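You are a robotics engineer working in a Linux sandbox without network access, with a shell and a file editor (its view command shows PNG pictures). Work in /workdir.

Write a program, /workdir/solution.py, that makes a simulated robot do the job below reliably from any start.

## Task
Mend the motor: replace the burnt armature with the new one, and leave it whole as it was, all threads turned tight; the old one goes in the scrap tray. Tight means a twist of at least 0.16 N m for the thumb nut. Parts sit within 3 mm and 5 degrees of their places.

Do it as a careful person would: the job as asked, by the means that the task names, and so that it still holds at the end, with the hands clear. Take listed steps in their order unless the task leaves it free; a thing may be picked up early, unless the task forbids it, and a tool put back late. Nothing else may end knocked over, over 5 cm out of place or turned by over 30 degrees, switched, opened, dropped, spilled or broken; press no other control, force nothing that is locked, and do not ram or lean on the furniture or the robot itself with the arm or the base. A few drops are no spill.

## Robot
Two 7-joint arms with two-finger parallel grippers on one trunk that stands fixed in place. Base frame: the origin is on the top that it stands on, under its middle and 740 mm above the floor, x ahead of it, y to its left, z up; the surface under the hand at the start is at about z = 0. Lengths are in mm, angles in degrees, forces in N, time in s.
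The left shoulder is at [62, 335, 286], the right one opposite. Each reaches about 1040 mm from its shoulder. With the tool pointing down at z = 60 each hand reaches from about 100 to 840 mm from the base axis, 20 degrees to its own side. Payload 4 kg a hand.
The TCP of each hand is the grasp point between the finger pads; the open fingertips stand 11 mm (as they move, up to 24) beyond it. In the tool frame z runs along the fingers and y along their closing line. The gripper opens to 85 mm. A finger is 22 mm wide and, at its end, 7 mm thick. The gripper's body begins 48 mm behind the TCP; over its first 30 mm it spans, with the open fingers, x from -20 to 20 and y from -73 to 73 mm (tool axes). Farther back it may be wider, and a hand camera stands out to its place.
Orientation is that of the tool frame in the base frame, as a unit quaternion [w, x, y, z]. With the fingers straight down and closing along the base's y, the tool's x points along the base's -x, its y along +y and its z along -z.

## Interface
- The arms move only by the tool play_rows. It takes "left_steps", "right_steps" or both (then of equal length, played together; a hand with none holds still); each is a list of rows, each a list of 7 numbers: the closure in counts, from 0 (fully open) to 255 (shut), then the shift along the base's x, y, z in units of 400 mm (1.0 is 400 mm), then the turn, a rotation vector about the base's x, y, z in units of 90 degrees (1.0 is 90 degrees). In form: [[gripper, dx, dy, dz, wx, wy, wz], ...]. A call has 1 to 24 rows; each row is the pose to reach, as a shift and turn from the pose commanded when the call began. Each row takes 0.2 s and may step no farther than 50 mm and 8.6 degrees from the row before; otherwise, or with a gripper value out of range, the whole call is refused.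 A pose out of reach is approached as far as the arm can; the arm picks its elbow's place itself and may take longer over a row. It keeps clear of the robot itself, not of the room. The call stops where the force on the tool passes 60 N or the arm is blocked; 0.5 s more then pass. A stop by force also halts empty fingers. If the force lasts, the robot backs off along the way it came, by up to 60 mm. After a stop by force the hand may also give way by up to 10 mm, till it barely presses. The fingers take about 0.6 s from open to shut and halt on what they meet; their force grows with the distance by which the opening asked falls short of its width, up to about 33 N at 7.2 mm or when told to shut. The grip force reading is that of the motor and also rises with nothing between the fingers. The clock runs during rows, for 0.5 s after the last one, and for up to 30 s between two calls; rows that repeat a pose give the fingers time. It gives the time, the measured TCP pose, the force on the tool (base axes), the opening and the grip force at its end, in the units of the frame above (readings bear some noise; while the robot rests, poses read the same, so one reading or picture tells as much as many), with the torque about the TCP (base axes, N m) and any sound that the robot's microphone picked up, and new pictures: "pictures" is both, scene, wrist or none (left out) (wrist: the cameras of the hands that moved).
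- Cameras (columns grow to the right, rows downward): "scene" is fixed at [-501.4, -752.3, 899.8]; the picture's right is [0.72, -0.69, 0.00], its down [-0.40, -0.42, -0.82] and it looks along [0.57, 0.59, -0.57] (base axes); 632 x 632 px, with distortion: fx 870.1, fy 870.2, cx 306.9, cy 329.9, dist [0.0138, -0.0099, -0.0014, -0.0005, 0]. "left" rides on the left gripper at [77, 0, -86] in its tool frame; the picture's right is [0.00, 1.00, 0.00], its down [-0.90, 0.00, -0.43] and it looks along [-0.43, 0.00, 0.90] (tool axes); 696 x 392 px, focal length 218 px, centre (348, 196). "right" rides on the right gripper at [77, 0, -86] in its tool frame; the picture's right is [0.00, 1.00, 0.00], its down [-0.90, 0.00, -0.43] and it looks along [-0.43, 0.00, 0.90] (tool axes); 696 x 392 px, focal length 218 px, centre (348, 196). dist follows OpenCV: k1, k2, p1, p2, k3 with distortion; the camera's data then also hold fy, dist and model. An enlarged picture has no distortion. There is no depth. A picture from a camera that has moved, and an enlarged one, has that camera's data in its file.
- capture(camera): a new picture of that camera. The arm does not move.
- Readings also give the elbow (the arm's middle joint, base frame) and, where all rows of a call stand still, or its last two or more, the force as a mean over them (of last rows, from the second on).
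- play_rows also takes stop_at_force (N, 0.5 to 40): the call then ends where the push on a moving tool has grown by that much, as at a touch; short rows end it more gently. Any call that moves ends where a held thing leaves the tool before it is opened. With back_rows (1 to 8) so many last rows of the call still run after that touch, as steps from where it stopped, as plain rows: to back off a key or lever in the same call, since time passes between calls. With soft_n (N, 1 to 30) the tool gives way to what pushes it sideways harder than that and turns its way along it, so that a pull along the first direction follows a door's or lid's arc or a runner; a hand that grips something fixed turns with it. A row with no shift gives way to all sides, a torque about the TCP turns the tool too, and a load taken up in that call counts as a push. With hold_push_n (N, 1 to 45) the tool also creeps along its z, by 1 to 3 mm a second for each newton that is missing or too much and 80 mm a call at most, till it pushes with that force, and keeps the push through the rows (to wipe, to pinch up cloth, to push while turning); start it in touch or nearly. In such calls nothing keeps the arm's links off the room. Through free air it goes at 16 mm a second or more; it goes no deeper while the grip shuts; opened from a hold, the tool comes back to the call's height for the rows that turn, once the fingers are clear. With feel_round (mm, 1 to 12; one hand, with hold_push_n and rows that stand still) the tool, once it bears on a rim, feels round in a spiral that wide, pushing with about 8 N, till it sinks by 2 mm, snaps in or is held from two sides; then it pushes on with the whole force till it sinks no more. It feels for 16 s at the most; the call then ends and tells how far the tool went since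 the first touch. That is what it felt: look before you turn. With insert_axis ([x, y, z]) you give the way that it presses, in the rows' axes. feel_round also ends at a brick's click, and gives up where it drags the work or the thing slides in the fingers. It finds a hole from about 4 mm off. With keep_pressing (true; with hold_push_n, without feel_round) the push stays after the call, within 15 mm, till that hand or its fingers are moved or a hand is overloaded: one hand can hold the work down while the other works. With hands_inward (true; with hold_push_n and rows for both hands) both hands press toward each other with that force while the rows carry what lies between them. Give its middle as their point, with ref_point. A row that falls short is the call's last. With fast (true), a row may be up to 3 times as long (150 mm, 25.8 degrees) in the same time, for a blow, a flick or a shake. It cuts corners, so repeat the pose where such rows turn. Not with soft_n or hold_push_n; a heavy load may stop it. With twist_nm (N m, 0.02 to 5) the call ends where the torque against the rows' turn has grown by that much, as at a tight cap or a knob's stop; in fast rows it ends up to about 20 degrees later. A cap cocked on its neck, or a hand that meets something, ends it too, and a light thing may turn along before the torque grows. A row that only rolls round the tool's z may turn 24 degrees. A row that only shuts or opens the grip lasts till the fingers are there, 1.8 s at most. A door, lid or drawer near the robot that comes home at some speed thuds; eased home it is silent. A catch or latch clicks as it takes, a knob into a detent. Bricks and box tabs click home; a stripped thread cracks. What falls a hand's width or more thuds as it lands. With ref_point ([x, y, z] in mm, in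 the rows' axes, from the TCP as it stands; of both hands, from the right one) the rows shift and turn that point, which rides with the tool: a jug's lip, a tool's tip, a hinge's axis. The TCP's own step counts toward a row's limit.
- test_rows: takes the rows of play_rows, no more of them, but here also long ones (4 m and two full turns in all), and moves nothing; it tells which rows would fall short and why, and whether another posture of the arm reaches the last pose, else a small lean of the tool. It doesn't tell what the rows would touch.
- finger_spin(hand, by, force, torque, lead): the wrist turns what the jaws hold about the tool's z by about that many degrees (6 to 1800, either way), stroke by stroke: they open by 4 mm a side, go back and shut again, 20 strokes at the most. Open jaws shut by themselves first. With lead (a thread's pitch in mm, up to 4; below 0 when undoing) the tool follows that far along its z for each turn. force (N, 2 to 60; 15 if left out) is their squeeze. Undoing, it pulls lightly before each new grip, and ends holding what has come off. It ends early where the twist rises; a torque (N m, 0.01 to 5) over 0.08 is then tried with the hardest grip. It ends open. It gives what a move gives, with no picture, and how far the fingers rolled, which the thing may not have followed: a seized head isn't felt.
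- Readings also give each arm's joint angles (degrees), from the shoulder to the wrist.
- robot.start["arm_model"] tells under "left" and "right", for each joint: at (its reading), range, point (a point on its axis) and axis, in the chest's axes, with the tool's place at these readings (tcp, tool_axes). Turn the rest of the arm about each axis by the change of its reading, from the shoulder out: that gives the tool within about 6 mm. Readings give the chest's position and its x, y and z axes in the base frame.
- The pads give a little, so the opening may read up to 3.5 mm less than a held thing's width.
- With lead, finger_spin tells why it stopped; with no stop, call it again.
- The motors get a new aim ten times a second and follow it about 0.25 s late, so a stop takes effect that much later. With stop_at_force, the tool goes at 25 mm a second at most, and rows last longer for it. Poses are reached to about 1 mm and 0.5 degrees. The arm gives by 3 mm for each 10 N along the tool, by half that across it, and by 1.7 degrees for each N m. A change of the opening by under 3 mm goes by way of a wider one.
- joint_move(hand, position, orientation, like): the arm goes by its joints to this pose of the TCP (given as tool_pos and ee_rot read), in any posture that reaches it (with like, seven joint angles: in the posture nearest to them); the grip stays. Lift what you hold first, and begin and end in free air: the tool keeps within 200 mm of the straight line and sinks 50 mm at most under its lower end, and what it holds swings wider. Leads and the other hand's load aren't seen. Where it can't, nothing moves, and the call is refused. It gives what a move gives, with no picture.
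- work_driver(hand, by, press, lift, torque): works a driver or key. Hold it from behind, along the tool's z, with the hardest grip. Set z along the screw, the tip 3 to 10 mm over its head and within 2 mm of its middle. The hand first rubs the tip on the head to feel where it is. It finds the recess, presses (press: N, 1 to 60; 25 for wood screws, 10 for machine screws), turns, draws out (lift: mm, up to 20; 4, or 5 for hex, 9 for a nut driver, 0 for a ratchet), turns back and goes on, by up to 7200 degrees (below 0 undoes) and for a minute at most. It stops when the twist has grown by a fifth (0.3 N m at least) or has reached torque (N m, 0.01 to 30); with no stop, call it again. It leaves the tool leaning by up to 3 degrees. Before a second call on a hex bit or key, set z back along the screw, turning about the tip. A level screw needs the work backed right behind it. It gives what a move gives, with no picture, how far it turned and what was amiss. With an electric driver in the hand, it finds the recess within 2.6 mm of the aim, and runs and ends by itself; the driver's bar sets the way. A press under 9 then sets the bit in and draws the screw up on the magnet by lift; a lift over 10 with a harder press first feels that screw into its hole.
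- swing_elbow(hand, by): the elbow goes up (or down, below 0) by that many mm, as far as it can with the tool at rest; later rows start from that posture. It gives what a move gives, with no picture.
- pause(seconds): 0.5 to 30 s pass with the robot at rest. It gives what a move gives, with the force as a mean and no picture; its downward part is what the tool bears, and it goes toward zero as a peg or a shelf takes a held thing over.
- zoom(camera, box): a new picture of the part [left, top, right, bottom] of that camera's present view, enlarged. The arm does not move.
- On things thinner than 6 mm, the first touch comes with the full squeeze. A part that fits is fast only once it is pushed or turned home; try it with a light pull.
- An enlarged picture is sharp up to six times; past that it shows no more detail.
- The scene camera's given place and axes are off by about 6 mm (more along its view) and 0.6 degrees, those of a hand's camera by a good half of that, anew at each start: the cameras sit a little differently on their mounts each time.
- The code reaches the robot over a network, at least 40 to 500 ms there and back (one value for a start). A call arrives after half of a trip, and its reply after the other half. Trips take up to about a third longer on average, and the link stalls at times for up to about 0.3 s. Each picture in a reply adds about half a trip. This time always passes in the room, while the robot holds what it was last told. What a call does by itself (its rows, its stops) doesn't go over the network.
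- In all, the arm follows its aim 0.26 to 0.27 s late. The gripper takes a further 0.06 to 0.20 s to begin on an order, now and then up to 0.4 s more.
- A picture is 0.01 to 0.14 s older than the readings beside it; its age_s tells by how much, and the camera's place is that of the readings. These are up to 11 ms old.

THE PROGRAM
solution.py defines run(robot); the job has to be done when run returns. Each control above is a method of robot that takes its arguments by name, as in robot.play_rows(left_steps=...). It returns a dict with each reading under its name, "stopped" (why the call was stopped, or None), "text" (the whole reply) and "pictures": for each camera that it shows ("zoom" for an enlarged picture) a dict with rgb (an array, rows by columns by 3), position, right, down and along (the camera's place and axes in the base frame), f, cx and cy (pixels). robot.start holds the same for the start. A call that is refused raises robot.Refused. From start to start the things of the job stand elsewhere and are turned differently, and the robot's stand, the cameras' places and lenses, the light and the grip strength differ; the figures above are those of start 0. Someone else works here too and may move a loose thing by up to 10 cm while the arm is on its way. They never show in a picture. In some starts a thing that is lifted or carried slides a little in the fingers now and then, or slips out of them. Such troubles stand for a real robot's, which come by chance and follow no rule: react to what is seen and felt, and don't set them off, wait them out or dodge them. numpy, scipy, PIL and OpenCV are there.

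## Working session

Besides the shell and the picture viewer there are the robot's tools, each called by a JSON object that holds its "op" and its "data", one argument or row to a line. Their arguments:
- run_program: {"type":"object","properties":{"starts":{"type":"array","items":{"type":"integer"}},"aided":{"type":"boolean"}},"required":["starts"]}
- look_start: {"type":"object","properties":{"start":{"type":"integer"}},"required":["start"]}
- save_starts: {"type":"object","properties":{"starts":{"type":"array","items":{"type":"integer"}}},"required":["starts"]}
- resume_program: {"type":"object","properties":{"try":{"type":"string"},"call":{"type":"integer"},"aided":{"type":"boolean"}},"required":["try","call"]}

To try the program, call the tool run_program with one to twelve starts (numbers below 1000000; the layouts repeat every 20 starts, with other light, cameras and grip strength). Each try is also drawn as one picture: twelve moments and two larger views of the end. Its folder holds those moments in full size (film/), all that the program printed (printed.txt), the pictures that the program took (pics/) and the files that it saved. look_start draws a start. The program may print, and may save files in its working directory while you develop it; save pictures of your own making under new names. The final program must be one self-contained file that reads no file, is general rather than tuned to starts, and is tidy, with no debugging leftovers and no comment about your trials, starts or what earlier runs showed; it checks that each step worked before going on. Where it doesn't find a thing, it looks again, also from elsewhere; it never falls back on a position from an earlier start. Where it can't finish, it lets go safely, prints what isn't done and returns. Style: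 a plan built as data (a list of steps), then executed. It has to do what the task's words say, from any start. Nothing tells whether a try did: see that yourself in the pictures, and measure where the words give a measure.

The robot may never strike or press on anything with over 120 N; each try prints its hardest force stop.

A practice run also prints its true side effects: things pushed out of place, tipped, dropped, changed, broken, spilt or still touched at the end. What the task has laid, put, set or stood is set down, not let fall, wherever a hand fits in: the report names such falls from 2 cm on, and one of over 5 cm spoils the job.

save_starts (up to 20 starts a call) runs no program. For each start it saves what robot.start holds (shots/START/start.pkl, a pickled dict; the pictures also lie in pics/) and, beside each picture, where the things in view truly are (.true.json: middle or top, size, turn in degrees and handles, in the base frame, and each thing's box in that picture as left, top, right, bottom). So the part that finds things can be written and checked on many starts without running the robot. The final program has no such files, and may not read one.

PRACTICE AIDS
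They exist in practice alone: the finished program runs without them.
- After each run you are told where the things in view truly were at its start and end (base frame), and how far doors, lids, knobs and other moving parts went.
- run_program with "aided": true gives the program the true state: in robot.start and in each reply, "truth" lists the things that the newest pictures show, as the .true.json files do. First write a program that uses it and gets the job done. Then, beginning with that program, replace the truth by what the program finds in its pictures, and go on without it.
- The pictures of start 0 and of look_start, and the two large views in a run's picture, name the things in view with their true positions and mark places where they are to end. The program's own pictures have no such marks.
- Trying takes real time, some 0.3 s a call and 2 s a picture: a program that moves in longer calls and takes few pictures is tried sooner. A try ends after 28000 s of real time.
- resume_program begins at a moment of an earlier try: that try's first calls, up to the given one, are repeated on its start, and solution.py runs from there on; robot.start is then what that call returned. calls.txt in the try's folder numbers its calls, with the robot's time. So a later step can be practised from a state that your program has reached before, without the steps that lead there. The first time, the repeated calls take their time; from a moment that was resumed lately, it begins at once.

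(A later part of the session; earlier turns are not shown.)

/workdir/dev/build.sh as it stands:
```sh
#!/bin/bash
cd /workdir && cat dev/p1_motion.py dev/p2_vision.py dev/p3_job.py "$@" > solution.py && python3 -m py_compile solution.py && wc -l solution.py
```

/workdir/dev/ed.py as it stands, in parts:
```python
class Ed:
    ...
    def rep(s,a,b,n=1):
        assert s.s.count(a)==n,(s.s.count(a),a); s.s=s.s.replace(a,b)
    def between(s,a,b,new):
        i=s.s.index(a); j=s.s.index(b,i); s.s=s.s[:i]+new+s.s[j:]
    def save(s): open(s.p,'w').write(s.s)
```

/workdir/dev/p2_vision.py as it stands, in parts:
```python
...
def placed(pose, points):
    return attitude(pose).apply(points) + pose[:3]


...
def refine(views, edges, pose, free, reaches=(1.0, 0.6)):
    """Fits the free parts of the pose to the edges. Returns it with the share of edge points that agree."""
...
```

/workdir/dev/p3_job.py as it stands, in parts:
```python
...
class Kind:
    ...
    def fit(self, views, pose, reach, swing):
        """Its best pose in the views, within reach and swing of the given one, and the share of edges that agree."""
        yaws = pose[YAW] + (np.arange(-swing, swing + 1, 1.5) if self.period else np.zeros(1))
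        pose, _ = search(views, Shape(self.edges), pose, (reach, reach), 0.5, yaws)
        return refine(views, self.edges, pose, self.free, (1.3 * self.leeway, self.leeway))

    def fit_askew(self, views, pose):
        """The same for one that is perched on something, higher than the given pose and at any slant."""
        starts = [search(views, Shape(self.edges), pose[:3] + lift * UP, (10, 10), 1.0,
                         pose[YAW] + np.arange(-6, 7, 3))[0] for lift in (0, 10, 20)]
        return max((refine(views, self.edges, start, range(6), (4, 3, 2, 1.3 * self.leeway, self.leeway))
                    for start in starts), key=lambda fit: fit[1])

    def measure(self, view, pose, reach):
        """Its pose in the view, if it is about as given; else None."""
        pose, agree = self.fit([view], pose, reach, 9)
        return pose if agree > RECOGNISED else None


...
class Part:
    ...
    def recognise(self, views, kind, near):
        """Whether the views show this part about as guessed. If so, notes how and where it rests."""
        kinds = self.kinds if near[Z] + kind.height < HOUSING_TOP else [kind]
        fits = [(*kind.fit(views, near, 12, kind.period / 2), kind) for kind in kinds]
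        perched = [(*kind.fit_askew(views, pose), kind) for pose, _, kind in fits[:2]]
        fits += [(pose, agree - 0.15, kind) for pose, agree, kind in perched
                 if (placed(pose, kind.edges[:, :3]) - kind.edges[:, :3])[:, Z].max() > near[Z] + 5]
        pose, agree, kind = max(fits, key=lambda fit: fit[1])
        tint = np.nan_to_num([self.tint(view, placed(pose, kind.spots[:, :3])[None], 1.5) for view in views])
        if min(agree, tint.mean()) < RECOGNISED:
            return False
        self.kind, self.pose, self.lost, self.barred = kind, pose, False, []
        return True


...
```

```bash
cd /workdir; cat dev/hook.py dev/t_slip.py dev/t_res.py dev/ed.py dev/s.sh; cat /tmp/a.py
```

```text
# ---- dev hook ----
import pickle as _pk, sys as _sys, functools as _ft
_LOG = open("log.txt", "w"); _ST = {"n": 0, "t": 0, "views": [], "truth": {}}
def _log(*a):
    print("%4d %6.1f" % (_ST["n"], _ST["t"]), *a, file=_LOG, flush=True)
def _r(a, k=1): return np.round(np.asarray(a, float), k).tolist()
_call0 = Link.call
_NAMES = ("thumb nut", "end bracket", "burnt armature", "new armature", "scrap tray", "motor leaflet")
def _call(self, control, **k):
    r = _call0(self, control, **k); _ST["n"] += 1; _ST["t"] = r.get("time", _ST["t"])
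    side = k.get("hand") or k.get("camera") or ("left" if "left_steps" in k else "right")
    if control != "zoom":
        g = lambda n: r.get(f"{side}_{n}")
        ex = [l[:170] for l in r["text"].split("\n") if l and not l.startswith(("left_", "right_", "chest", "time", "stopped")) and "allow a turn" not in l]
        _log("   ", control[:5], side[0], len(k.get(side + "_steps", [])), {a: b for a, b in k.items() if a in ("stop_at_force", "twist_nm", "feel_round", "hold_push_n")} or "", g("tool_pos"), "F", g("contact_force"), "T", g("torque"), "gap", g("finger_gap"), g("gripper_force"), "J", _r(g("joint angles"), 0), (r["stopped"] or "")[:90], ex or "")
    for t in r.get("truth", []) or []:
        if t["name"] in _NAMES and "centre" in t:
            _log("        T", t["name"], t["centre"], t["yaw"], t["tilt"])
    return r
Link.call = _call
_view0 = View.__init__
def _view(self, picture, arm):
    _view0(self, picture, arm)
    _ST["views"].append((_ST["n"], arm.side, arm.pos, arm.turn.as_quat(), arm.mount.copy())); _pk.dump(_ST["views"], open("views.pkl", "wb"))
    _log("    view", len(_ST["views"]) - 1)
View.__init__ = _view
def _wrapf(name):
    f = globals()[name]
    def g(*a, **k):
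        r = f(*a, **k)
        if _sys._getframe(1).f_code.co_name not in ("<genexpr>", "fit_mount", "fit_askew", "<listcomp>"): _log("   >", name, [_r(x, 2) for x in r if x is not None])
        return r
    globals()[name] = g
for _n in ("search", "search_heights", "refine", "fit_mount"): _wrapf(_n)
def _wrapm(name):
    f = getattr(Job, name)
    @_ft.wraps(f)
    def g(self, *a, **k):
        _log("==", name, [getattr(x, "name", getattr(x, "side", "")) for x in a])
        try: return f(self, *a, **k)
        except Exception as e:
            _log("!!", name, repr(e)); raise
    setattr(Job, name, g)
for _n, _f in list(vars(Job).items()):
    if callable(_f) and not isinstance(_f, staticmethod) and _n not in ("__init__", "use", "outlooks", "surveys", "guesses", "plan", "grips", "check_hold", "regrip"): _wrapm(_n)
_KN = {v: k for k, v in globals().items() if isinstance(v, Kind)}
_askew0 = Kind.fit_askew
def _askew(self, views, pose):
    r = _askew0(self, views, pose); _log("   > askew", _KN[self], _r(r[0]), round(r[1], 2)); return r
Kind.fit_askew = _askew
_find0 = Job.find
def _find(self, part):
    _find0(self, part); _log("   found", part.name, _KN[part.kind], _r(part.pose))
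Job.find = _find
def _save_state(job):
    b = job.bench
    _pk.dump({"arms": {a.side: {k: v for k, v in vars(a).items() if k != "link"} for a in (job.left, job.right)},
              "bench": {k: getattr(b, k) for k in ("heights", "motor", "tray")},
              "parts": [{**{k: v for k, v in vars(p).items() if k not in ("kinds", "tint")}, "kind": _KN[p.kind], "holder": p.holder and p.holder.side} for p in b.parts]},
             open("state_%d.pkl" % _ST["n"], "wb"))
def _load_state(robot, f):
    st = _pk.load(open(f, "rb")); job = Job.__new__(Job); job.link = Link(robot); job.bench = Bench()
    for side, d in st["arms"].items():
        a = Arm.__new__(Arm); vars(a).update(d); a.link = job.link; setattr(job, side, a)
    vars(job.bench).update(st["bench"])
    if job.bench.heights.shape != job.bench.cells.shape[:2]: job.bench.heights = np.zeros(job.bench.cells.shape[:2])
    for p, d in zip(job.bench.parts, st["parts"]):
        vars(p).update(d); p.kind = globals()[d["kind"]]; p.holder = d["holder"] and getattr(job, d["holder"])
    job.link.call("pause", seconds=0.5)
    return job
_carry0 = carry_out
def carry_out(robot, name, action, mend):
    _log("#### STEP", name)
    if getattr(mend, "__self__", None) is not None and _ST["n"]: _save_state(mend.__self__)
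    return _carry0(robot, name, action, mend)
def _truth(job, name, near=None, cams=("right", "scene")):
    tr = [t for c in cams for t in job.link.call("capture", camera=c).get("truth", []) if name in t["name"] and "centre" in t]
    if near is not None: tr.sort(key=lambda t: apart(t["centre"], near))
    return tr and (tr[0]["centre"], tr[0]["yaw"], tr[0]["tilt"])

import random as _rnd
_SL = {"at": None, "done": set(), "rng": None, "what": ""}
_lift0 = Job.lift
def _lift(self, arm, part, pull):
    if _SL["rng"] is None: _SL["rng"] = _rnd.Random(str(self.link.robot.start["left_tool_pos"]))
    key = (part.name, part.pose[Z] > 10)
    if key not in _SL["done"] and _SL["rng"].random() < _P:
        _SL["at"] = _ST["t"] + _SL["rng"].uniform(1.0, 4.0); _SL["what"] = key; _SL["part"] = part
    return _lift0(self, arm, part, pull)
Job.lift = _lift
_P = 0.6
_play0 = Arm.play
def _play(self, poses, **o):
    if _SL["at"] is not None and _SL["part"].holder is not self and _SL["part"].holder is None: _SL["at"] = None
    if _SL["at"] is not None and _SL["part"].holder is self and poses[0][0] == 0:
        t, before = _ST["t"] + 0.4, self.aim
        for i, (g, p, q) in enumerate(poses[:24]):
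            t += max(0.2, np.linalg.norm(p - before) / 25 if "stop_at_force" in o else 0); before = p
            if t > _SL["at"]:
                poses = list(poses) + [poses[-1]] * max(0, i + 5 - len(poses))
                poses = [(_SL["part"].kind.width + 9 if i <= k < i + 3 else g, p, q) for k, (g, p, q) in enumerate(poses)]
                _SL["at"] = None; _SL["done"].add(_SL["what"])
                _log("## SLIP", _SL["what"], _r(p))
                try: return _play0(self, poses, **o)
                finally:
                    self.opening = 0
                    self.link.robot.pause(seconds=1.0)
                    tr = self.link.robot.capture(camera=self.side).get("truth", []) + self.link.robot.capture(camera="scene").get("truth", [])
                    nm = _SL["what"][0].split()[-1] if "nut" in _SL["what"][0] else _SL["what"][0]
                    print("SLIP", _SL["what"], _r(p, 0), sorted({(tuple(int(v) for v in t["centre"]), t["tilt"]) for t in tr if nm in t["name"] and "centre" in t}))
    return _play0(self, poses, **o)
Arm.play = _play

_RES = ("/workdir/runs/036_start75/state_193.pkl", ["new"], "put the new armature in", "put the end bracket on")
def run(robot):
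    job = _load_state(robot, _RES[0]); b = job.bench
    for a in (job.left, job.right): a.aim, a.aim_turn, a.opening = a.pos, a.turn, a.gap
    for p in b.parts:
        if any(n in p.name for n in _RES[1]): p.lost = True
    plan = job.plan(); names = [p[0] for p in plan]
    carry_out(robot, "recover", job.recover, job.back_off)
    for name, step, *arguments in plan[names.index(_RES[2]):names.index(_RES[3])]:
        print(name, carry_out(robot, name, partial(step, *arguments), job.recover))
class Ed:
    def __init__(s,p): s.p='/workdir/dev/'+p; s.s=open(s.p).read()
    def rep(s,a,b,n=1):
        assert s.s.count(a)==n,(s.s.count(a),a); s.s=s.s.replace(a,b)
    def between(s,a,b,new):
        i=s.s.index(a); j=s.s.index(b,i); s.s=s.s[:i]+new+s.s[j:]
    def save(s): open(s.p,'w').write(s.s)
#!/bin/bash
# s.sh run from to truth-regex : compact log
W=220 /workdir/dev/show.sh $1 $2 $3 "$4" | sed -E 's/ J \[[^]]*\]//; s/ T \[[^]]*\]//' | awk '{ if ($0 ~ / T (new|thumb|end|burnt|scrap|motor)/) { k=$5 $6 $7 $8 $9 $10; if (k in seen) next; seen[k]=1 }; print }' | grep -vE "== (take|reach_round|approach|back_off) " | awk '{ if ($0 ~ /!!/) { if (e) next; e=1 } else e=0; print }' | cut -c1-${C:-150}
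exec(open('/workdir/dev/h.py').read())
KN={v:k for k,v in globals().items() if isinstance(v,Kind)}
def ag(k,V,p): return round(float(np.mean([refine([v],k.edges,p,(X,Y),(1.6*k.leeway,k.leeway))[1] for v in V])),2)
def show(tag,V,kinds,p):
    fits=[(*k.fit(V,p,12,k.period/2),k) for k in kinds]
    per=[(*k.fit_askew(V,q),k) for q,_,k in fits[:2]]
    print(tag,[(round(a,2),ag(k,V,q)) for q,a,k in fits],'|',[(round(a,2),ag(k,V,q),round(float((placed(q,k.edges[:,:3])-k.edges[:,:3])[:,Z].max()-p[Z]))) for q,a,k in per])
B=Bench()
for d in sorted(glob.glob('/workdir/runs/042_*')):
    vs={v.n:v for v in runviews(d)}; L=open(d+'/log.txt').read()
    for m in re.finditer(r'(\d+)\s+\S+\s+found (\w+ \w+) (\w+) (\[.*\])',L):
        n=int(m[1]); ns=[k for k in vs if k<=n][-2:]; part=[p for p in B.parts if p.name==m[2]][0]
        show(d[-3:]+' '+m[3],[vs[k] for k in ns],part.kinds,np.array(eval(m[4])))
vs=plainrun('041_start105')
for a,b in ((289,291),(301,304),(315,317)): show('perched',[vs[a],vs[b]],B.bracket.kinds,pose_at([266,-60,0],43))
```

```bash
cd /workdir; cat > /tmp/e.py <<'EOF'
import sys; sys.path.insert(0,'/workdir/dev')
from ed import Ed
e=Ed('p3_job.py')
e.rep('''    def measure(self, view, pose, reach):
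''','''    def agreement(self, views, pose):
        """The share of its edges that the views show in this pose, or a little beside it."""
        return np.mean([refine([view], self.edges, pose, (X, Y), (1.6 * self.leeway, self.leeway))[1]
                        for view in views])

    def measure(self, view, pose, reach):
''')
e.between('''        fits = [(*kind.fit(views, near, 12''','''        tint = np.nan_to_num(''','''        flat = [(kind, kind.fit(views, near, 12, kind.period / 2)[0]) for kind in kinds]
        perched = [(kind, kind.fit_askew(views, pose)[0]) for kind, pose in flat[:2]]
        fits = [(kind.agreement(views, pose), kind, pose) for kind, pose in flat]
        fits += [(kind.agreement(views, pose) - kind.leeway / 6, kind, pose) for kind, pose in perched
                 if (placed(pose, kind.edges[:, :3]) - kind.edges[:, :3])[:, Z].max() > near[Z] + 5]
        agree, kind, pose = max(fits, key=lambda fit: fit[0])
''')
e.save()
EOF
python3 /tmp/e.py; cat dev/h.py; dev/build.sh dev/hook.py dev/t_slip.py; python3 /tmp/a.py
```

```text
import sys,re; sys.path.insert(0,'/workdir/dev')
from lab import *
def cands(run,pt,after):
    out=[]
    for v in runviews('/workdir/runs/'+run):
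        if v.n<after: continue
        u=v.project(np.array(pt,float)); h,w=v.rgb.shape[:2]
        if 30<u[0]<w-30 and 30<u[1]<h-30: out.append((v.scale(np.array(pt,float)),v))
    return [v for s,v in sorted(out,key=lambda t:-t[0])]
def crop(v,pt,r=24,S=300,items=()):
    u=v.project(np.array(pt,float))+.5; k=v.scale(np.array(pt,float))*r
    im=draw(v,[],1).transform((S,S),Image.EXTENT,(u[0]-k,u[1]-k,u[0]+k,u[1]+k),Image.BICUBIC); d=ImageDraw.Draw(im)
    for pose,edges in items:
        for a,b in (v.project(placed(pose,edges[:,:3]))+.5-u+k)*S/(2*k): d.ellipse([a-1,b-1,a+.6,b+.6],fill=(255,0,255))
    d.text((2,2),str(v.n),fill=(255,255,0))
    return im
def plainrun(run):
    """views of a run without the hook; mount refitted from the gauge pictures"""
    fs=sorted(glob.glob(f'/workdir/runs/{run}/pics/*zoom.png')); A=FakeArm(); vs={int(f[-12:-9]):mkview(f,A) for f in fs}
    for n,v in vs.items(): v.n=n
    g=list(vs.values())[8:13]; pose,_=search_heights(list(vs.values())[:3],MOTOR,BENCH_MIDDLE,BENCH_REACH,2.0,np.arange(0,180,4))
    A.mount,_,ag=fit_mount(g,MOTOR,pose_at(at_height(pose,0),pose[YAW])); return vs
1485 solution.py
100 ARMATURE [(0.81, 0.89), (0.19, 0.22)] | [(0.84, 0.88, 1), (0.32, 0.27, 32)]
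100 ARMATURE [(0.62, 0.88), (0.19, 0.22)] | [(0.65, 0.72, 0), (0.29, 0.25, 29)]
100 LYING [(0.33, 0.33), (0.75, 0.65)] | [(0.45, 0.42, 27), (0.81, 0.82, 6)]
101 ARMATURE [(0.7, 0.87), (0.19, 0.18)] | [(0.71, 0.84, -1), (0.3, 0.32, 55)]
101 NUT [(0.72, 0.87), (0.34, 0.37), (0.38, 0.4)] | [(0.74, 0.88, 3), (0.36, 0.36, 4)]
101 ARMATURE [(0.56, 0.86), (0.19, 0.21)] | [(0.58, 0.69, 0), (0.2, 0.12, 5)]
101 LYING [(0.28, 0.35), (0.66, 0.66)] | [(0.41, 0.38, 3), (0.78, 0.78, 12)]
102 ARMATURE [(0.88, 0.89), (0.21, 0.22)] | [(0.88, 0.88, 0), (0.26, 0.27, 35)]
102 ARMATURE [(0.87, 0.88), (0.2, 0.2)] | [(0.87, 0.88, 0), (0.26, 0.25, 20)]
102 LYING [(0.33, 0.37), (0.78, 0.78)] | [(0.33, 0.33, 36), (0.79, 0.78, 10)]
104 ARMATURE [(0.61, 0.89), (0.2, 0.23)] | [(0.75, 0.9, -1), (0.22, 0.22, 24)]
104 NUT_FLIPPED [(0.49, 0.71), (0.64, 0.93), (0.49, 0.59)] | [(0.66, 0.69, -3), (0.71, 0.71, -3)]
104 ARMATURE [(0.56, 0.9), (0.18, 0.22)] | [(0.57, 0.77, -1), (0.3, 0.28, 23)]
104 LYING [(0.33, 0.38), (0.67, 0.66)] | [(0.38, 0.35, 47), (0.7, 0.72, 6)]
104 NUT_ON_RIM [(0.32, 0.35), (0.38, 0.4), (0.66, 0.76)] | [(0.49, 0.45, 16), (0.47, 0.43, 9)]
104 NUT [(0.58, 0.95), (0.28, 0.37), (0.35, 0.3)] | [(0.61, 0.95, 2), (0.38, 0.35, 23)]
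105 ARMATURE [(0.85, 0.87), (0.2, 0.21)] | [(0.89, 0.9, -1), (0.28, 0.25, 1)]
105 ARMATURE [(0.78, 0.91), (0.2, 0.22)] | [(0.92, 0.93, -1), (0.29, 0.29, 30)]
105 LYING [(0.44, 0.4), (0.82, 0.82)] | [(0.47, 0.47, 45), (0.85, 0.86, 9)]
perched [(0.61, 0.77), (0.63, 0.68), (0.34, 0.37), (0.3, 0.38)] | [(0.86, 0.95, 9), (0.79, 0.87, 5)]
perched [(0.54, 0.77), (0.59, 0.68), (0.39, 0.4), (0.31, 0.39)] | [(0.8, 0.97, 10), (0.74, 0.87, 6)]
perched [(0.59, 0.77), (0.6, 0.66), (0.29, 0.33), (0.3, 0.35)] | [(0.93, 0.96, 10), (0.84, 0.86, 6)]
```

```bash
cd /workdir; cat > /tmp/e.py <<'EOF'
import sys; sys.path.insert(0,'/workdir/dev')
from ed import Ed
e=Ed('p3_job.py')
e.between('''        flat = [(kind, kind.fit(''','''        tint = np.nan_to_num(''','''        flat = [(kind, kind.fit(views, near, 12, kind.period / 2)) for kind in kinds]
        perched = [(kind, kind.fit_askew(views, pose)) for kind, pose in flat[:2]]
        fits = [(kind.agreement(views, pose), 0.0, kind, pose) for kind, pose in flat]
        fits += [(kind.agreement(views, pose), kind.leeway / 6, kind, pose) for kind, pose in perched
                 if (placed(pose, kind.edges[:, :3]) - kind.edges[:, :3])[:, Z].max() > near[Z] + 5]
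        agree, _, kind, pose = max(fits, key=lambda fit: fit[0] - fit[1])       # a slant has to fit clearly better
''')
e.rep('''        """Its best pose in the views, within reach and swing of the given one, and the share of edges that agree."""
''','''        """Its best pose in the views, within reach and swing of the given one, and the share of edges that agree."""
''')
e.rep("kind.fit(views, near, 12, kind.period / 2)) for","kind.fit(views, near, 12, kind.period / 2)[0]) for")
e.rep("kind.fit_askew(views, pose)) for","kind.fit_askew(views, pose)[0]) for")
e.save()
EOF
python3 /tmp/e.py; dev/build.sh dev/hook.py dev/t_slip.py; sed -n '/def recognise/,/return True/p' dev/p3_job.py
```

```text
1485 solution.py
    def recognise(self, views, kind, near):
        """Whether the views show this part about as guessed. If so, notes how and where it rests."""
        kinds = self.kinds if near[Z] + kind.height < HOUSING_TOP else [kind]
        flat = [(kind, kind.fit(views, near, 12, kind.period / 2)[0]) for kind in kinds]
        perched = [(kind, kind.fit_askew(views, pose)[0]) for kind, pose in flat[:2]]
        fits = [(kind.agreement(views, pose), 0.0, kind, pose) for kind, pose in flat]
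        fits += [(kind.agreement(views, pose), kind.leeway / 6, kind, pose) for kind, pose in perched
                 if (placed(pose, kind.edges[:, :3]) - kind.edges[:, :3])[:, Z].max() > near[Z] + 5]
        agree, _, kind, pose = max(fits, key=lambda fit: fit[0] - fit[1])       # a slant has to fit clearly better
        tint = np.nan_to_num([self.tint(view, placed(pose, kind.spots[:, :3])[None], 1.5) for view in views])
        if min(agree, tint.mean()) < RECOGNISED:
            return False
        self.kind, self.pose, self.lost, self.barred = kind, pose, False, []
        return True
```

{"op": "run_program", "data": {
  "starts": [110,111,112,113,114,115],
  "aided": true
}}

```text
start 110: the program ran to its end; ended at 1911 s after 827 calls; force stops 0; side effects: none; picture: runs/043_start110/film.png
truly, at the start (base frame, mm): new armature middle [264.0, -124.0, 59.0], turned 1.0 degrees; end bracket middle [200.0, -60.0, 129.0], turned -90.0 degrees; thumb nut middle [200.0, -24.0, 139.0], turned -90.0 degrees; thumb nut middle [200.0, -96.0, 139.0], turned -90.0 degrees; burnt armature middle [200.0, -60.0, 75.0], turned -90.0 degrees; scrap tray top [226.0, 106.0, 4.0], turned -81.0 degrees; motor leaflet middle [490.0, -88.0, 133.0], turned -102.0 degrees; wooden armature block middle [210.0, -215.0, 14.0], turned -90.0 degrees; drill motor middle [350.0, 305.0, 53.0], turned 90.0 degrees
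truly, at the end (base frame, mm): new armature middle [227.0, -176.0, 25.0], turned -18.0 degrees; end bracket middle [319.0, -40.0, 7.0], turned -49.0 degrees; thumb nut middle [350.0, 95.0, 7.0], turned -4.0 degrees; thumb nut middle [351.0, 136.0, 7.0], turned 147.0 degrees; burnt armature middle [237.0, 105.0, 21.0], turned -82.0 degrees; scrap tray top [226.0, 106.0, 4.0], turned -81.0 degrees; gearbox leaflet middle [549.0, 480.0, 133.0], turned -90.0 degrees; drill motor middle [350.0, 305.0, 53.0], turned 90.0 degrees; thrust washer middle [270.0, 345.0, 27.0], turned 90.0 degrees; planet carrier middle [270.0, 265.0, 28.0], turned 140.0 degrees; wooden parts board middle [270.0, 305.0, 28.0], turned -90.0 degrees; ring gear middle [335.0, 605.0, 22.0], turned 90.0 degrees; output spindle middle [190.0, 345.0, 43.0], turned 90.0 degrees; motor leaflet middle [490.0, -88.0, 133.0], turned -102.0 degrees
SLIP ('first nut', np.True_) [200.0, -96.0, 190.0] [((200, -96, 145), 0), ((200, -24, 139), 0)]
unscrew the first nut: the first nut has slipped out of the fingers
SLIP ('second nut', np.True_) [200.0, -24.0, 190.0] [((200, -24, 145), 0), ((350, 135, 7), 0)]
unscrew the second nut: the second nut has slipped out of the fingers
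SLIP ('end bracket', np.True_) [200.0, -60.0, 187.0] [((200, -60, 129), 0)]
lay the end bracket aside: the end bracket has slipped out of the fingers
lay the end bracket aside: the end bracket has slipped out of the fingers
SLIP ('burnt armature', np.True_) [200.0, -60.0, 187.0] [((200, -60, 75), 0)]
put the burnt armature in the tray: the burnt armature has slipped out of the fingers
put the new armature in: what the right hand held has slipped out
put the new armature in: the new armature is not to be seen
put the new armature in: the new armature is not to be seen
put the new armature in: the new armature is not to be seen
put the new armature in: the new armature is not to be seen
put the new armature in: the new armature is not to be seen
put the new armature in: the new armature is not to be seen
put the new armature in: the new armature is not to be seen
Not done: put the new armature in; put the end bracket on; set the first nut on its stud; tighten the first nut; set the second nut on its stud; tighten the second nut; take the hands away

start 111: the program ran to its end; ended at 911 s after 384 calls; force stops 0; side effects: none; picture: runs/043_start111/film.png
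truly, at the start (base frame, mm): new armature middle [142.0, -79.0, 59.0], turned -144.0 degrees; end bracket middle [200.0, -60.0, 129.0], turned -90.0 degrees; thumb nut middle [200.0, -24.0, 139.0], turned -90.0 degrees; thumb nut middle [200.0, -96.0, 139.0], turned -90.0 degrees; burnt armature middle [200.0, -60.0, 75.0], turned -90.0 degrees; scrap tray top [132.0, 119.0, 4.0], turned -75.0 degrees; motor leaflet middle [481.0, -169.0, 133.0], turned -79.0 degrees; drill motor middle [350.0, 305.0, 53.0], turned 90.0 degrees; wooden armature block middle [210.0, -215.0, 14.0], turned -90.0 degrees; planet carrier middle [270.0, 265.0, 28.0], turned 140.0 degrees
truly, at the end (base frame, mm): new armature middle [200.0, -60.0, 75.0], turned -69.0 degrees; end bracket middle [201.0, -60.0, 129.0], turned -89.0 degrees; thumb nut middle [200.0, -24.0, 139.0], turned 153.0 degrees; thumb nut middle [200.0, -96.0, 139.0], turned 29.0 degrees; burnt armature middle [140.0, 120.0, 21.0], turned 94.0 degrees; scrap tray top [132.0, 119.0, 4.0], turned -75.0 degrees; gearbox leaflet middle [549.0, 480.0, 133.0], turned -90.0 degrees; drill motor middle [350.0, 305.0, 53.0], turned 90.0 degrees; motor leaflet middle [481.0, -169.0, 133.0], turned -79.0 degrees; thrust washer middle [270.0, 345.0, 27.0], turned 90.0 degrees; planet carrier middle [270.0, 265.0, 28.0], turned 140.0 degrees; wooden parts board middle [270.0, 305.0, 28.0], turned -90.0 degrees; ring gear middle [335.0, 605.0, 22.0], turned 90.0 degrees; output spindle middle [190.0, 345.0, 43.0], turned 90.0 degrees
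SLIP ('first nut', np.True_) [200.0, -96.0, 172.0] [((200, -96, 145), 0), ((200, -24, 139), 0)]
SLIP ('end bracket', np.True_) [200.0, -60.0, 187.0] [((200, -60, 129), 0)]
lay the end bracket aside: the end bracket has slipped out of the fingers
The motor is mended.

start 112: the program ran to its end; ended at 1101 s after 500 calls; force stops 0; side effects: none; picture: runs/043_start112/film.png
truly, at the start (base frame, mm): new armature middle [265.0, -119.0, 59.0], turned -79.0 degrees; end bracket middle [200.0, -60.0, 129.0], turned -90.0 degrees; thumb nut middle [200.0, -24.0, 139.0], turned -90.0 degrees; thumb nut middle [200.0, -96.0, 139.0], turned -90.0 degrees; burnt armature middle [200.0, -60.0, 75.0], turned -90.0 degrees; scrap tray top [177.0, 126.0, 4.0], turned -108.0 degrees; motor leaflet middle [562.0, -132.0, 133.0], turned -95.0 degrees; drill motor middle [350.0, 305.0, 53.0], turned 90.0 degrees; wooden armature block middle [210.0, -215.0, 14.0], turned -90.0 degrees
truly, at the end (base frame, mm): new armature middle [200.0, -60.0, 75.0], turned 11.0 degrees; end bracket middle [199.0, -60.0, 129.0], turned -90.0 degrees; thumb nut middle [200.0, -24.0, 139.0], turned -180.0 degrees; thumb nut middle [200.0, -96.0, 139.0], turned 15.0 degrees; burnt armature middle [181.0, 123.0, 21.0], turned 72.0 degrees; scrap tray top [177.0, 126.0, 4.0], turned -108.0 degrees; gearbox leaflet middle [549.0, 480.0, 133.0], turned -90.0 degrees; drill motor middle [350.0, 305.0, 53.0], turned 90.0 degrees; thrust washer middle [270.0, 345.0, 27.0], turned 90.0 degrees; motor leaflet middle [562.0, -132.0, 133.0], turned -95.0 degrees; planet carrier middle [270.0, 265.0, 28.0], turned 140.0 degrees; wooden parts board middle [270.0,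 305.0, 28.0], turned -90.0 degrees; ring gear middle [335.0, 605.0, 22.0], turned 90.0 degrees; output spindle middle [190.0, 345.0, 43.0], turned 90.0 degrees
SLIP ('second nut', np.True_) [200.0, -24.0, 174.0] [((200, -24, 145), 0), ((316, 95, 7), 0)]
unscrew the second nut: the second nut has slipped out of the fingers
SLIP ('end bracket', np.True_) [201.0, -61.0, 187.0] [((200, -59, 129), 0)]
lay the end bracket aside: the end bracket has slipped out of the fingers
SLIP ('second nut', np.False_) [347.0, -207.0, 190.0] [((200, -96, 139), 0), ((341, -193, 12), 90)]
set the second nut on its stud: the second nut has slipped out of the fingers
The motor is mended.

start 113: the program ran to its end; ended at 1260 s after 490 calls; force stops 0; side effects: none; picture: runs/043_start113/film.png
truly, at the start (base frame, mm): new armature middle [131.0, -37.0, 59.0], turned 41.0 degrees; end bracket middle [200.0, -60.0, 129.0], turned -90.0 degrees; thumb nut middle [200.0, -24.0, 139.0], turned -90.0 degrees; thumb nut middle [200.0, -96.0, 139.0], turned -90.0 degrees; burnt armature middle [200.0, -60.0, 75.0], turned -90.0 degrees; scrap tray top [280.0, 85.0, 4.0], turned -97.0 degrees; motor leaflet middle [565.0, 25.0, 133.0], turned -92.0 degrees; drill motor middle [350.0, 305.0, 53.0], turned 90.0 degrees; scrap tray middle [280.0, 85.0, 14.0], turned -97.0 degrees; wooden armature block middle [210.0, -215.0, 14.0], turned -90.0 degrees; planet carrier middle [270.0, 265.0, 28.0], turned 140.0 degrees
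truly, at the end (base frame, mm): new armature middle [200.0, -60.0, 75.0], turned -14.0 degrees; end bracket middle [200.0, -59.0, 129.0], turned -90.0 degrees; thumb nut middle [200.0, -24.0, 139.0], turned 60.0 degrees; thumb nut middle [200.0, -96.0, 139.0], turned 79.0 degrees; burnt armature middle [274.0, 89.0, 21.0], turned -96.0 degrees; scrap tray top [280.0, 85.0, 4.0], turned -97.0 degrees; gearbox leaflet middle [549.0, 480.0, 133.0], turned -90.0 degrees; drill motor middle [350.0, 305.0, 53.0], turned 90.0 degrees; thrust washer middle [270.0, 345.0, 27.0], turned 90.0 degrees; planet carrier middle [270.0, 265.0, 28.0], turned 140.0 degrees; wooden parts board middle [270.0, 305.0, 28.0], turned -90.0 degrees; ring gear middle [335.0, 605.0, 22.0], turned 90.0 degrees; output spindle middle [190.0, 345.0, 43.0], turned 90.0 degrees
SLIP ('new armature', np.False_) [132.0, -37.0, 274.0] [((159, 37, 17), 90)]
put the new armature in: the new armature has slipped out of the fingers
put the new armature in: the hand met something at the new armature
put the new armature in: the hand met something at the new armature
put the new armature in: the hand met something at the new armature
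SLIP ('second nut', np.False_) [303.0, -114.0, 190.0] [((200, -96, 139), 0), ((306, -114, 7), 0)]
set the second nut on its stud: the second nut has slipped out of the fingers
The motor is mended.

start 114: the program ran to its end; ended at 1114 s after 535 calls; force stops 0; side effects: none; picture: runs/043_start114/film.png
truly, at the start (base frame, mm): new armature middle [294.0, 8.0, 59.0], turned -31.0 degrees; end bracket middle [200.0, -10.0, 129.0], turned -90.0 degrees; thumb nut middle [200.0, 26.0, 139.0], turned -90.0 degrees; thumb nut middle [200.0, -46.0, 139.0], turned -90.0 degrees; burnt armature middle [200.0, -10.0, 75.0], turned -90.0 degrees; scrap tray top [199.0, 126.0, 4.0], turned -73.0 degrees; drill motor middle [350.0, 355.0, 53.0], turned 90.0 degrees; motor leaflet middle [501.0, -73.0, 133.0], turned -72.0 degrees; planet carrier middle [270.0, 315.0, 28.0], turned 140.0 degrees; wooden parts board middle [270.0, 355.0, 28.0], turned -90.0 degrees; thrust washer middle [270.0, 395.0, 27.0], turned 90.0 degrees; planet carrier middle [190.0, 315.0, 28.0], turned 115.0 degrees; scrap tray middle [199.0, 126.0, 14.0], turned -73.0 degrees; output spindle middle [190.0, 395.0, 43.0], turned 90.0 degrees; wooden armature block middle [210.0, -165.0, 14.0], turned -90.0 degrees; gearbox leaflet middle [549.0, 530.0, 133.0], turned -90.0 degrees
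truly, at the end (base frame, mm): new armature middle [200.0, -10.0, 75.0], turned -102.0 degrees; end bracket middle [200.0, -10.0, 129.0], turned 90.0 degrees; thumb nut middle [345.0, -270.0, 7.0], turned -77.0 degrees; thumb nut middle [300.0, 243.0, 7.0], turned -4.0 degrees; burnt armature middle [206.0, 126.0, 21.0], turned -74.0 degrees; scrap tray top [199.0, 126.0, 4.0], turned -73.0 degrees; gearbox leaflet middle [549.0, 530.0, 133.0], turned -90.0 degrees; drill motor middle [350.0, 355.0, 53.0], turned 90.0 degrees; thrust washer middle [270.0, 395.0, 27.0], turned 90.0 degrees; planet carrier middle [270.0, 315.0, 28.0], turned 140.0 degrees; wooden parts board middle [270.0, 355.0, 28.0], turned -90.0 degrees; output spindle middle [190.0, 395.0, 43.0], turned 90.0 degrees; motor leaflet middle [501.0, -73.0, 133.0], turned -72.0 degrees
SLIP ('first nut', np.True_) [200.0, -46.0, 190.0] [((200, -46, 145), 0), ((200, 26, 139), 0)]
unscrew the first nut: the first nut has slipped out of the fingers
SLIP ('second nut', np.True_) [200.0, 26.0, 173.0] [((200, 26, 145), 0), ((320, 185, 7), 0)]
put the end bracket on: what the right hand held has slipped out
SLIP ('end bracket', np.False_) [323.0, -212.0, 189.0] [((322, -212, 7), 180)]
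put the end bracket on: the end bracket has slipped out of the fingers
SLIP ('first nut', np.False_) [321.0, 185.0, 144.0] [((300, 243, 7), 0), ((345, -270, 7), 0)]
set the first nut on its stud: the first nut has slipped out of the fingers
set the first nut on its stud: the right arm fell short of its aim
set the first nut on its stud: the right arm fell short of its aim
set the first nut on its stud: the right arm fell short of its aim
set the first nut on its stud: the right arm fell short of its aim
set the first nut on its stud: the right arm fell short of its aim
set the first nut on its stud: the right arm fell short of its aim
set the first nut on its stud: the right arm fell short of its aim
Not done: set the first nut on its stud; tighten the first nut; set the second nut on its stud; tighten the second nut; take the hands away

start 115: the program ran to its end; ended at 1052 s after 478 calls; force stops 0; side effects: none; picture: runs/043_start115/film.png
truly, at the start (base frame, mm): new armature middle [307.0, -123.0, 59.0], turned -29.0 degrees; end bracket middle [200.0, 40.0, 129.0], turned -90.0 degrees; thumb nut middle [200.0, 76.0, 139.0], turned -90.0 degrees; thumb nut middle [200.0, 4.0, 139.0], turned -90.0 degrees; burnt armature middle [200.0, 40.0, 75.0], turned -90.0 degrees; scrap tray top [349.0, 30.0, 4.0], turned -168.0 degrees; motor leaflet middle [554.0, -64.0, 133.0], turned -92.0 degrees; drill motor middle [350.0, 405.0, 53.0], turned 90.0 degrees; planet carrier middle [270.0, 365.0, 28.0], turned 140.0 degrees; wooden armature block middle [210.0, -115.0, 14.0], turned -90.0 degrees; scrap tray middle [349.0, 30.0, 14.0], turned -168.0 degrees; planet carrier middle [190.0, 365.0, 28.0], turned 115.0 degrees; wooden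 parts board middle [270.0, 405.0, 28.0], turned -90.0 degrees; output spindle middle [190.0, 445.0, 43.0], turned 90.0 degrees; thrust washer middle [270.0, 445.0, 27.0], turned 90.0 degrees
truly, at the end (base frame, mm): new armature middle [200.0, 40.0, 75.0], turned 137.0 degrees; end bracket middle [270.0, 54.0, 13.0], turned -61.0 degrees; thumb nut middle [341.0, -250.0, 7.0], turned -43.0 degrees; thumb nut middle [326.0, 165.0, 7.0], turned -89.0 degrees; burnt armature middle [359.0, 24.0, 21.0], turned 0.0 degrees; scrap tray top [352.0, 31.0, 4.0], turned -168.0 degrees; drill motor middle [350.0, 405.0, 53.0], turned 90.0 degrees; gearbox leaflet middle [548.0, 580.0, 133.0], turned -90.0 degrees; planet carrier middle [270.0, 365.0, 28.0], turned 140.0 degrees; thrust washer middle [270.0, 445.0, 27.0], turned 90.0 degrees; wooden parts board middle [270.0, 405.0, 28.0], turned -90.0 degrees; output spindle middle [190.0, 445.0, 43.0], turned 90.0 degrees; planet carrier middle [190.0, 365.0, 28.0], turned 115.0 degrees
SLIP ('first nut', np.True_) [201.0, 5.0, 190.0] [((200, 4, 145), 0), ((200, 76, 139), 0)]
lay the first nut aside: the first nut has slipped out of the fingers
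SLIP ('second nut', np.True_) [200.0, 76.0, 175.0] [((200, 76, 145), 0), ((326, 165, 7), 0)]
SLIP ('end bracket', np.True_) [205.0, 59.0, 187.0] [((270, 34, 13), 90)]
lay the end bracket aside: the end bracket has slipped out of the fingers
SLIP ('burnt armature', np.True_) [200.0, 40.0, 195.0] [((200, 40, 75), 0)]
put the burnt armature in the tray: the burnt armature has slipped out of the fingers
SLIP ('new armature', np.False_) [295.0, -89.0, 274.0] [((273, -28, 17), 90)]
put the new armature in: the new armature has slipped out of the fingers
put the new armature in: the hand met something at the new armature
put the new armature in: the hand met something at the new armature
put the new armature in: the new armature had to be pulled clear first
put the new armature in: the new armature had to be pulled clear first
put the end bracket on: the hand met something at the end bracket
put the end bracket on: the hand met something at the end bracket
put the end bracket on: the hand met something at the end bracket
put the end bracket on: the hand met something at the end bracket
put the end bracket on: the hand met something at the end bracket
put the end bracket on: the hand met something at the end bracket
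put the end bracket on: the hand met something at the end bracket
put the end bracket on: the hand met something at the end bracket
Not done: put the end bracket on; set the first nut on its stud; tighten the first nut; set the second nut on its stud; tighten the second nut; take the hands away
```

```bash
cd /workdir; grep -n "slipped\|STEP put the new" runs/043_start110/log.txt | head -20; grep -n "fell short\|STEP set the first" runs/043_start114/log.txt | head; grep -n "met some\|STEP put the end" runs/043_start115/log.txt | head -20
```

```text
589:  70  226.6 !! lift Setback('the first nut has slipped out of the fingers')
590:  70  226.6 !! unscrew Setback('the first nut has slipped out of the fingers')
1132: 133  431.4 !! lift Setback('the second nut has slipped out of the fingers')
1133: 133  431.4 !! unscrew Setback('the second nut has slipped out of the fingers')
1484: 171  511.0 !! lift Setback('the end bracket has slipped out of the fingers')
1485: 171  511.0 !! take Setback('the end bracket has slipped out of the fingers')
1486: 171  511.0 !! lay_aside Setback('the end bracket has slipped out of the fingers')
1668: 190  540.4 !! carry Setback('the end bracket has slipped out of the fingers')
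1669: 190  540.4 !! lay_aside Setback('the end bracket has slipped out of the fingers')
2086: 233  644.5 !! lift Setback('the burnt armature has slipped out of the fingers')
2087: 233  644.5 !! take Setback('the burnt armature has slipped out of the fingers')
2088: 233  644.5 !! lay_in_tray Setback('the burnt armature has slipped out of the fingers')
2089: 233  644.5 !! scrap Setback('the burnt armature has slipped out of the fingers')
2461: 273  713.1 #### STEP put the new armature in
2560: 283  730.9 !! lift Setback('what the right hand held has slipped out')
2561: 283  730.9 !! take Setback('what the right hand held has slipped out')
2562: 283  730.9 !! seat Setback('what the right hand held has slipped out')
3132: 349  798.9 #### STEP set the first nut on its stud
3487: 384  861.7 !! find Setback('the right arm fell short of its aim')
3488: 384  861.7 !! recover Setback('the right arm fell short of its aim')
3726: 407  902.0 !! find Setback('the right arm fell short of its aim')
3727: 407  902.0 !! recover Setback('the right arm fell short of its aim')
3966: 430  943.1 !! find Setback('the right arm fell short of its aim')
3967: 430  943.1 !! recover Setback('the right arm fell short of its aim')
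4190: 451  982.3 !! find Setback('the right arm fell short of its aim')
4191: 451  982.3 !! recover Setback('the right arm fell short of its aim')
4428: 474 1022.9 !! find Setback('the right arm fell short of its aim')
2486: 274  687.4 !! descend Setback('the hand met something at the new armature')
2487: 274  687.4 !! reach_round Setback('the hand met something at the new armature')
2488: 274  687.4 !! take Setback('the hand met something at the new armature')
2489: 274  687.4 !! roll_over Setback('the hand met something at the new armature')
2490: 274  687.4 !! seat Setback('the hand met something at the new armature')
2580: 283  705.1 !! descend Setback('the hand met something at the new armature')
2581: 283  705.1 !! reach_round Setback('the hand met something at the new armature')
2582: 283  705.1 !! take Setback('the hand met something at the new armature')
2583: 283  705.1 !! roll_over Setback('the hand met something at the new armature')
2584: 283  705.1 !! seat Setback('the hand met something at the new armature')
3604: 391  904.2 #### STEP put the end bracket on
3684: 399  922.5 !! descend Setback('the hand met something at the end bracket')
3685: 399  922.5 !! reach_round Setback('the hand met something at the end bracket')
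3686: 399  922.5 !! take Setback('the hand met something at the end bracket')
3687: 399  922.5 !! roll_over Setback('the hand met something at the end bracket')
3688: 399  922.5 !! seat Setback('the hand met something at the end bracket')
3778: 408  939.5 !! descend Setback('the hand met something at the end bracket')
3779: 408  939.5 !! reach_round Setback('the hand met something at the end bracket')
3780: 408  939.5 !! take Setback('the hand met something at the end bracket')
3781: 408  939.5 !! roll_over Setback('the hand met something at the end bracket')
```

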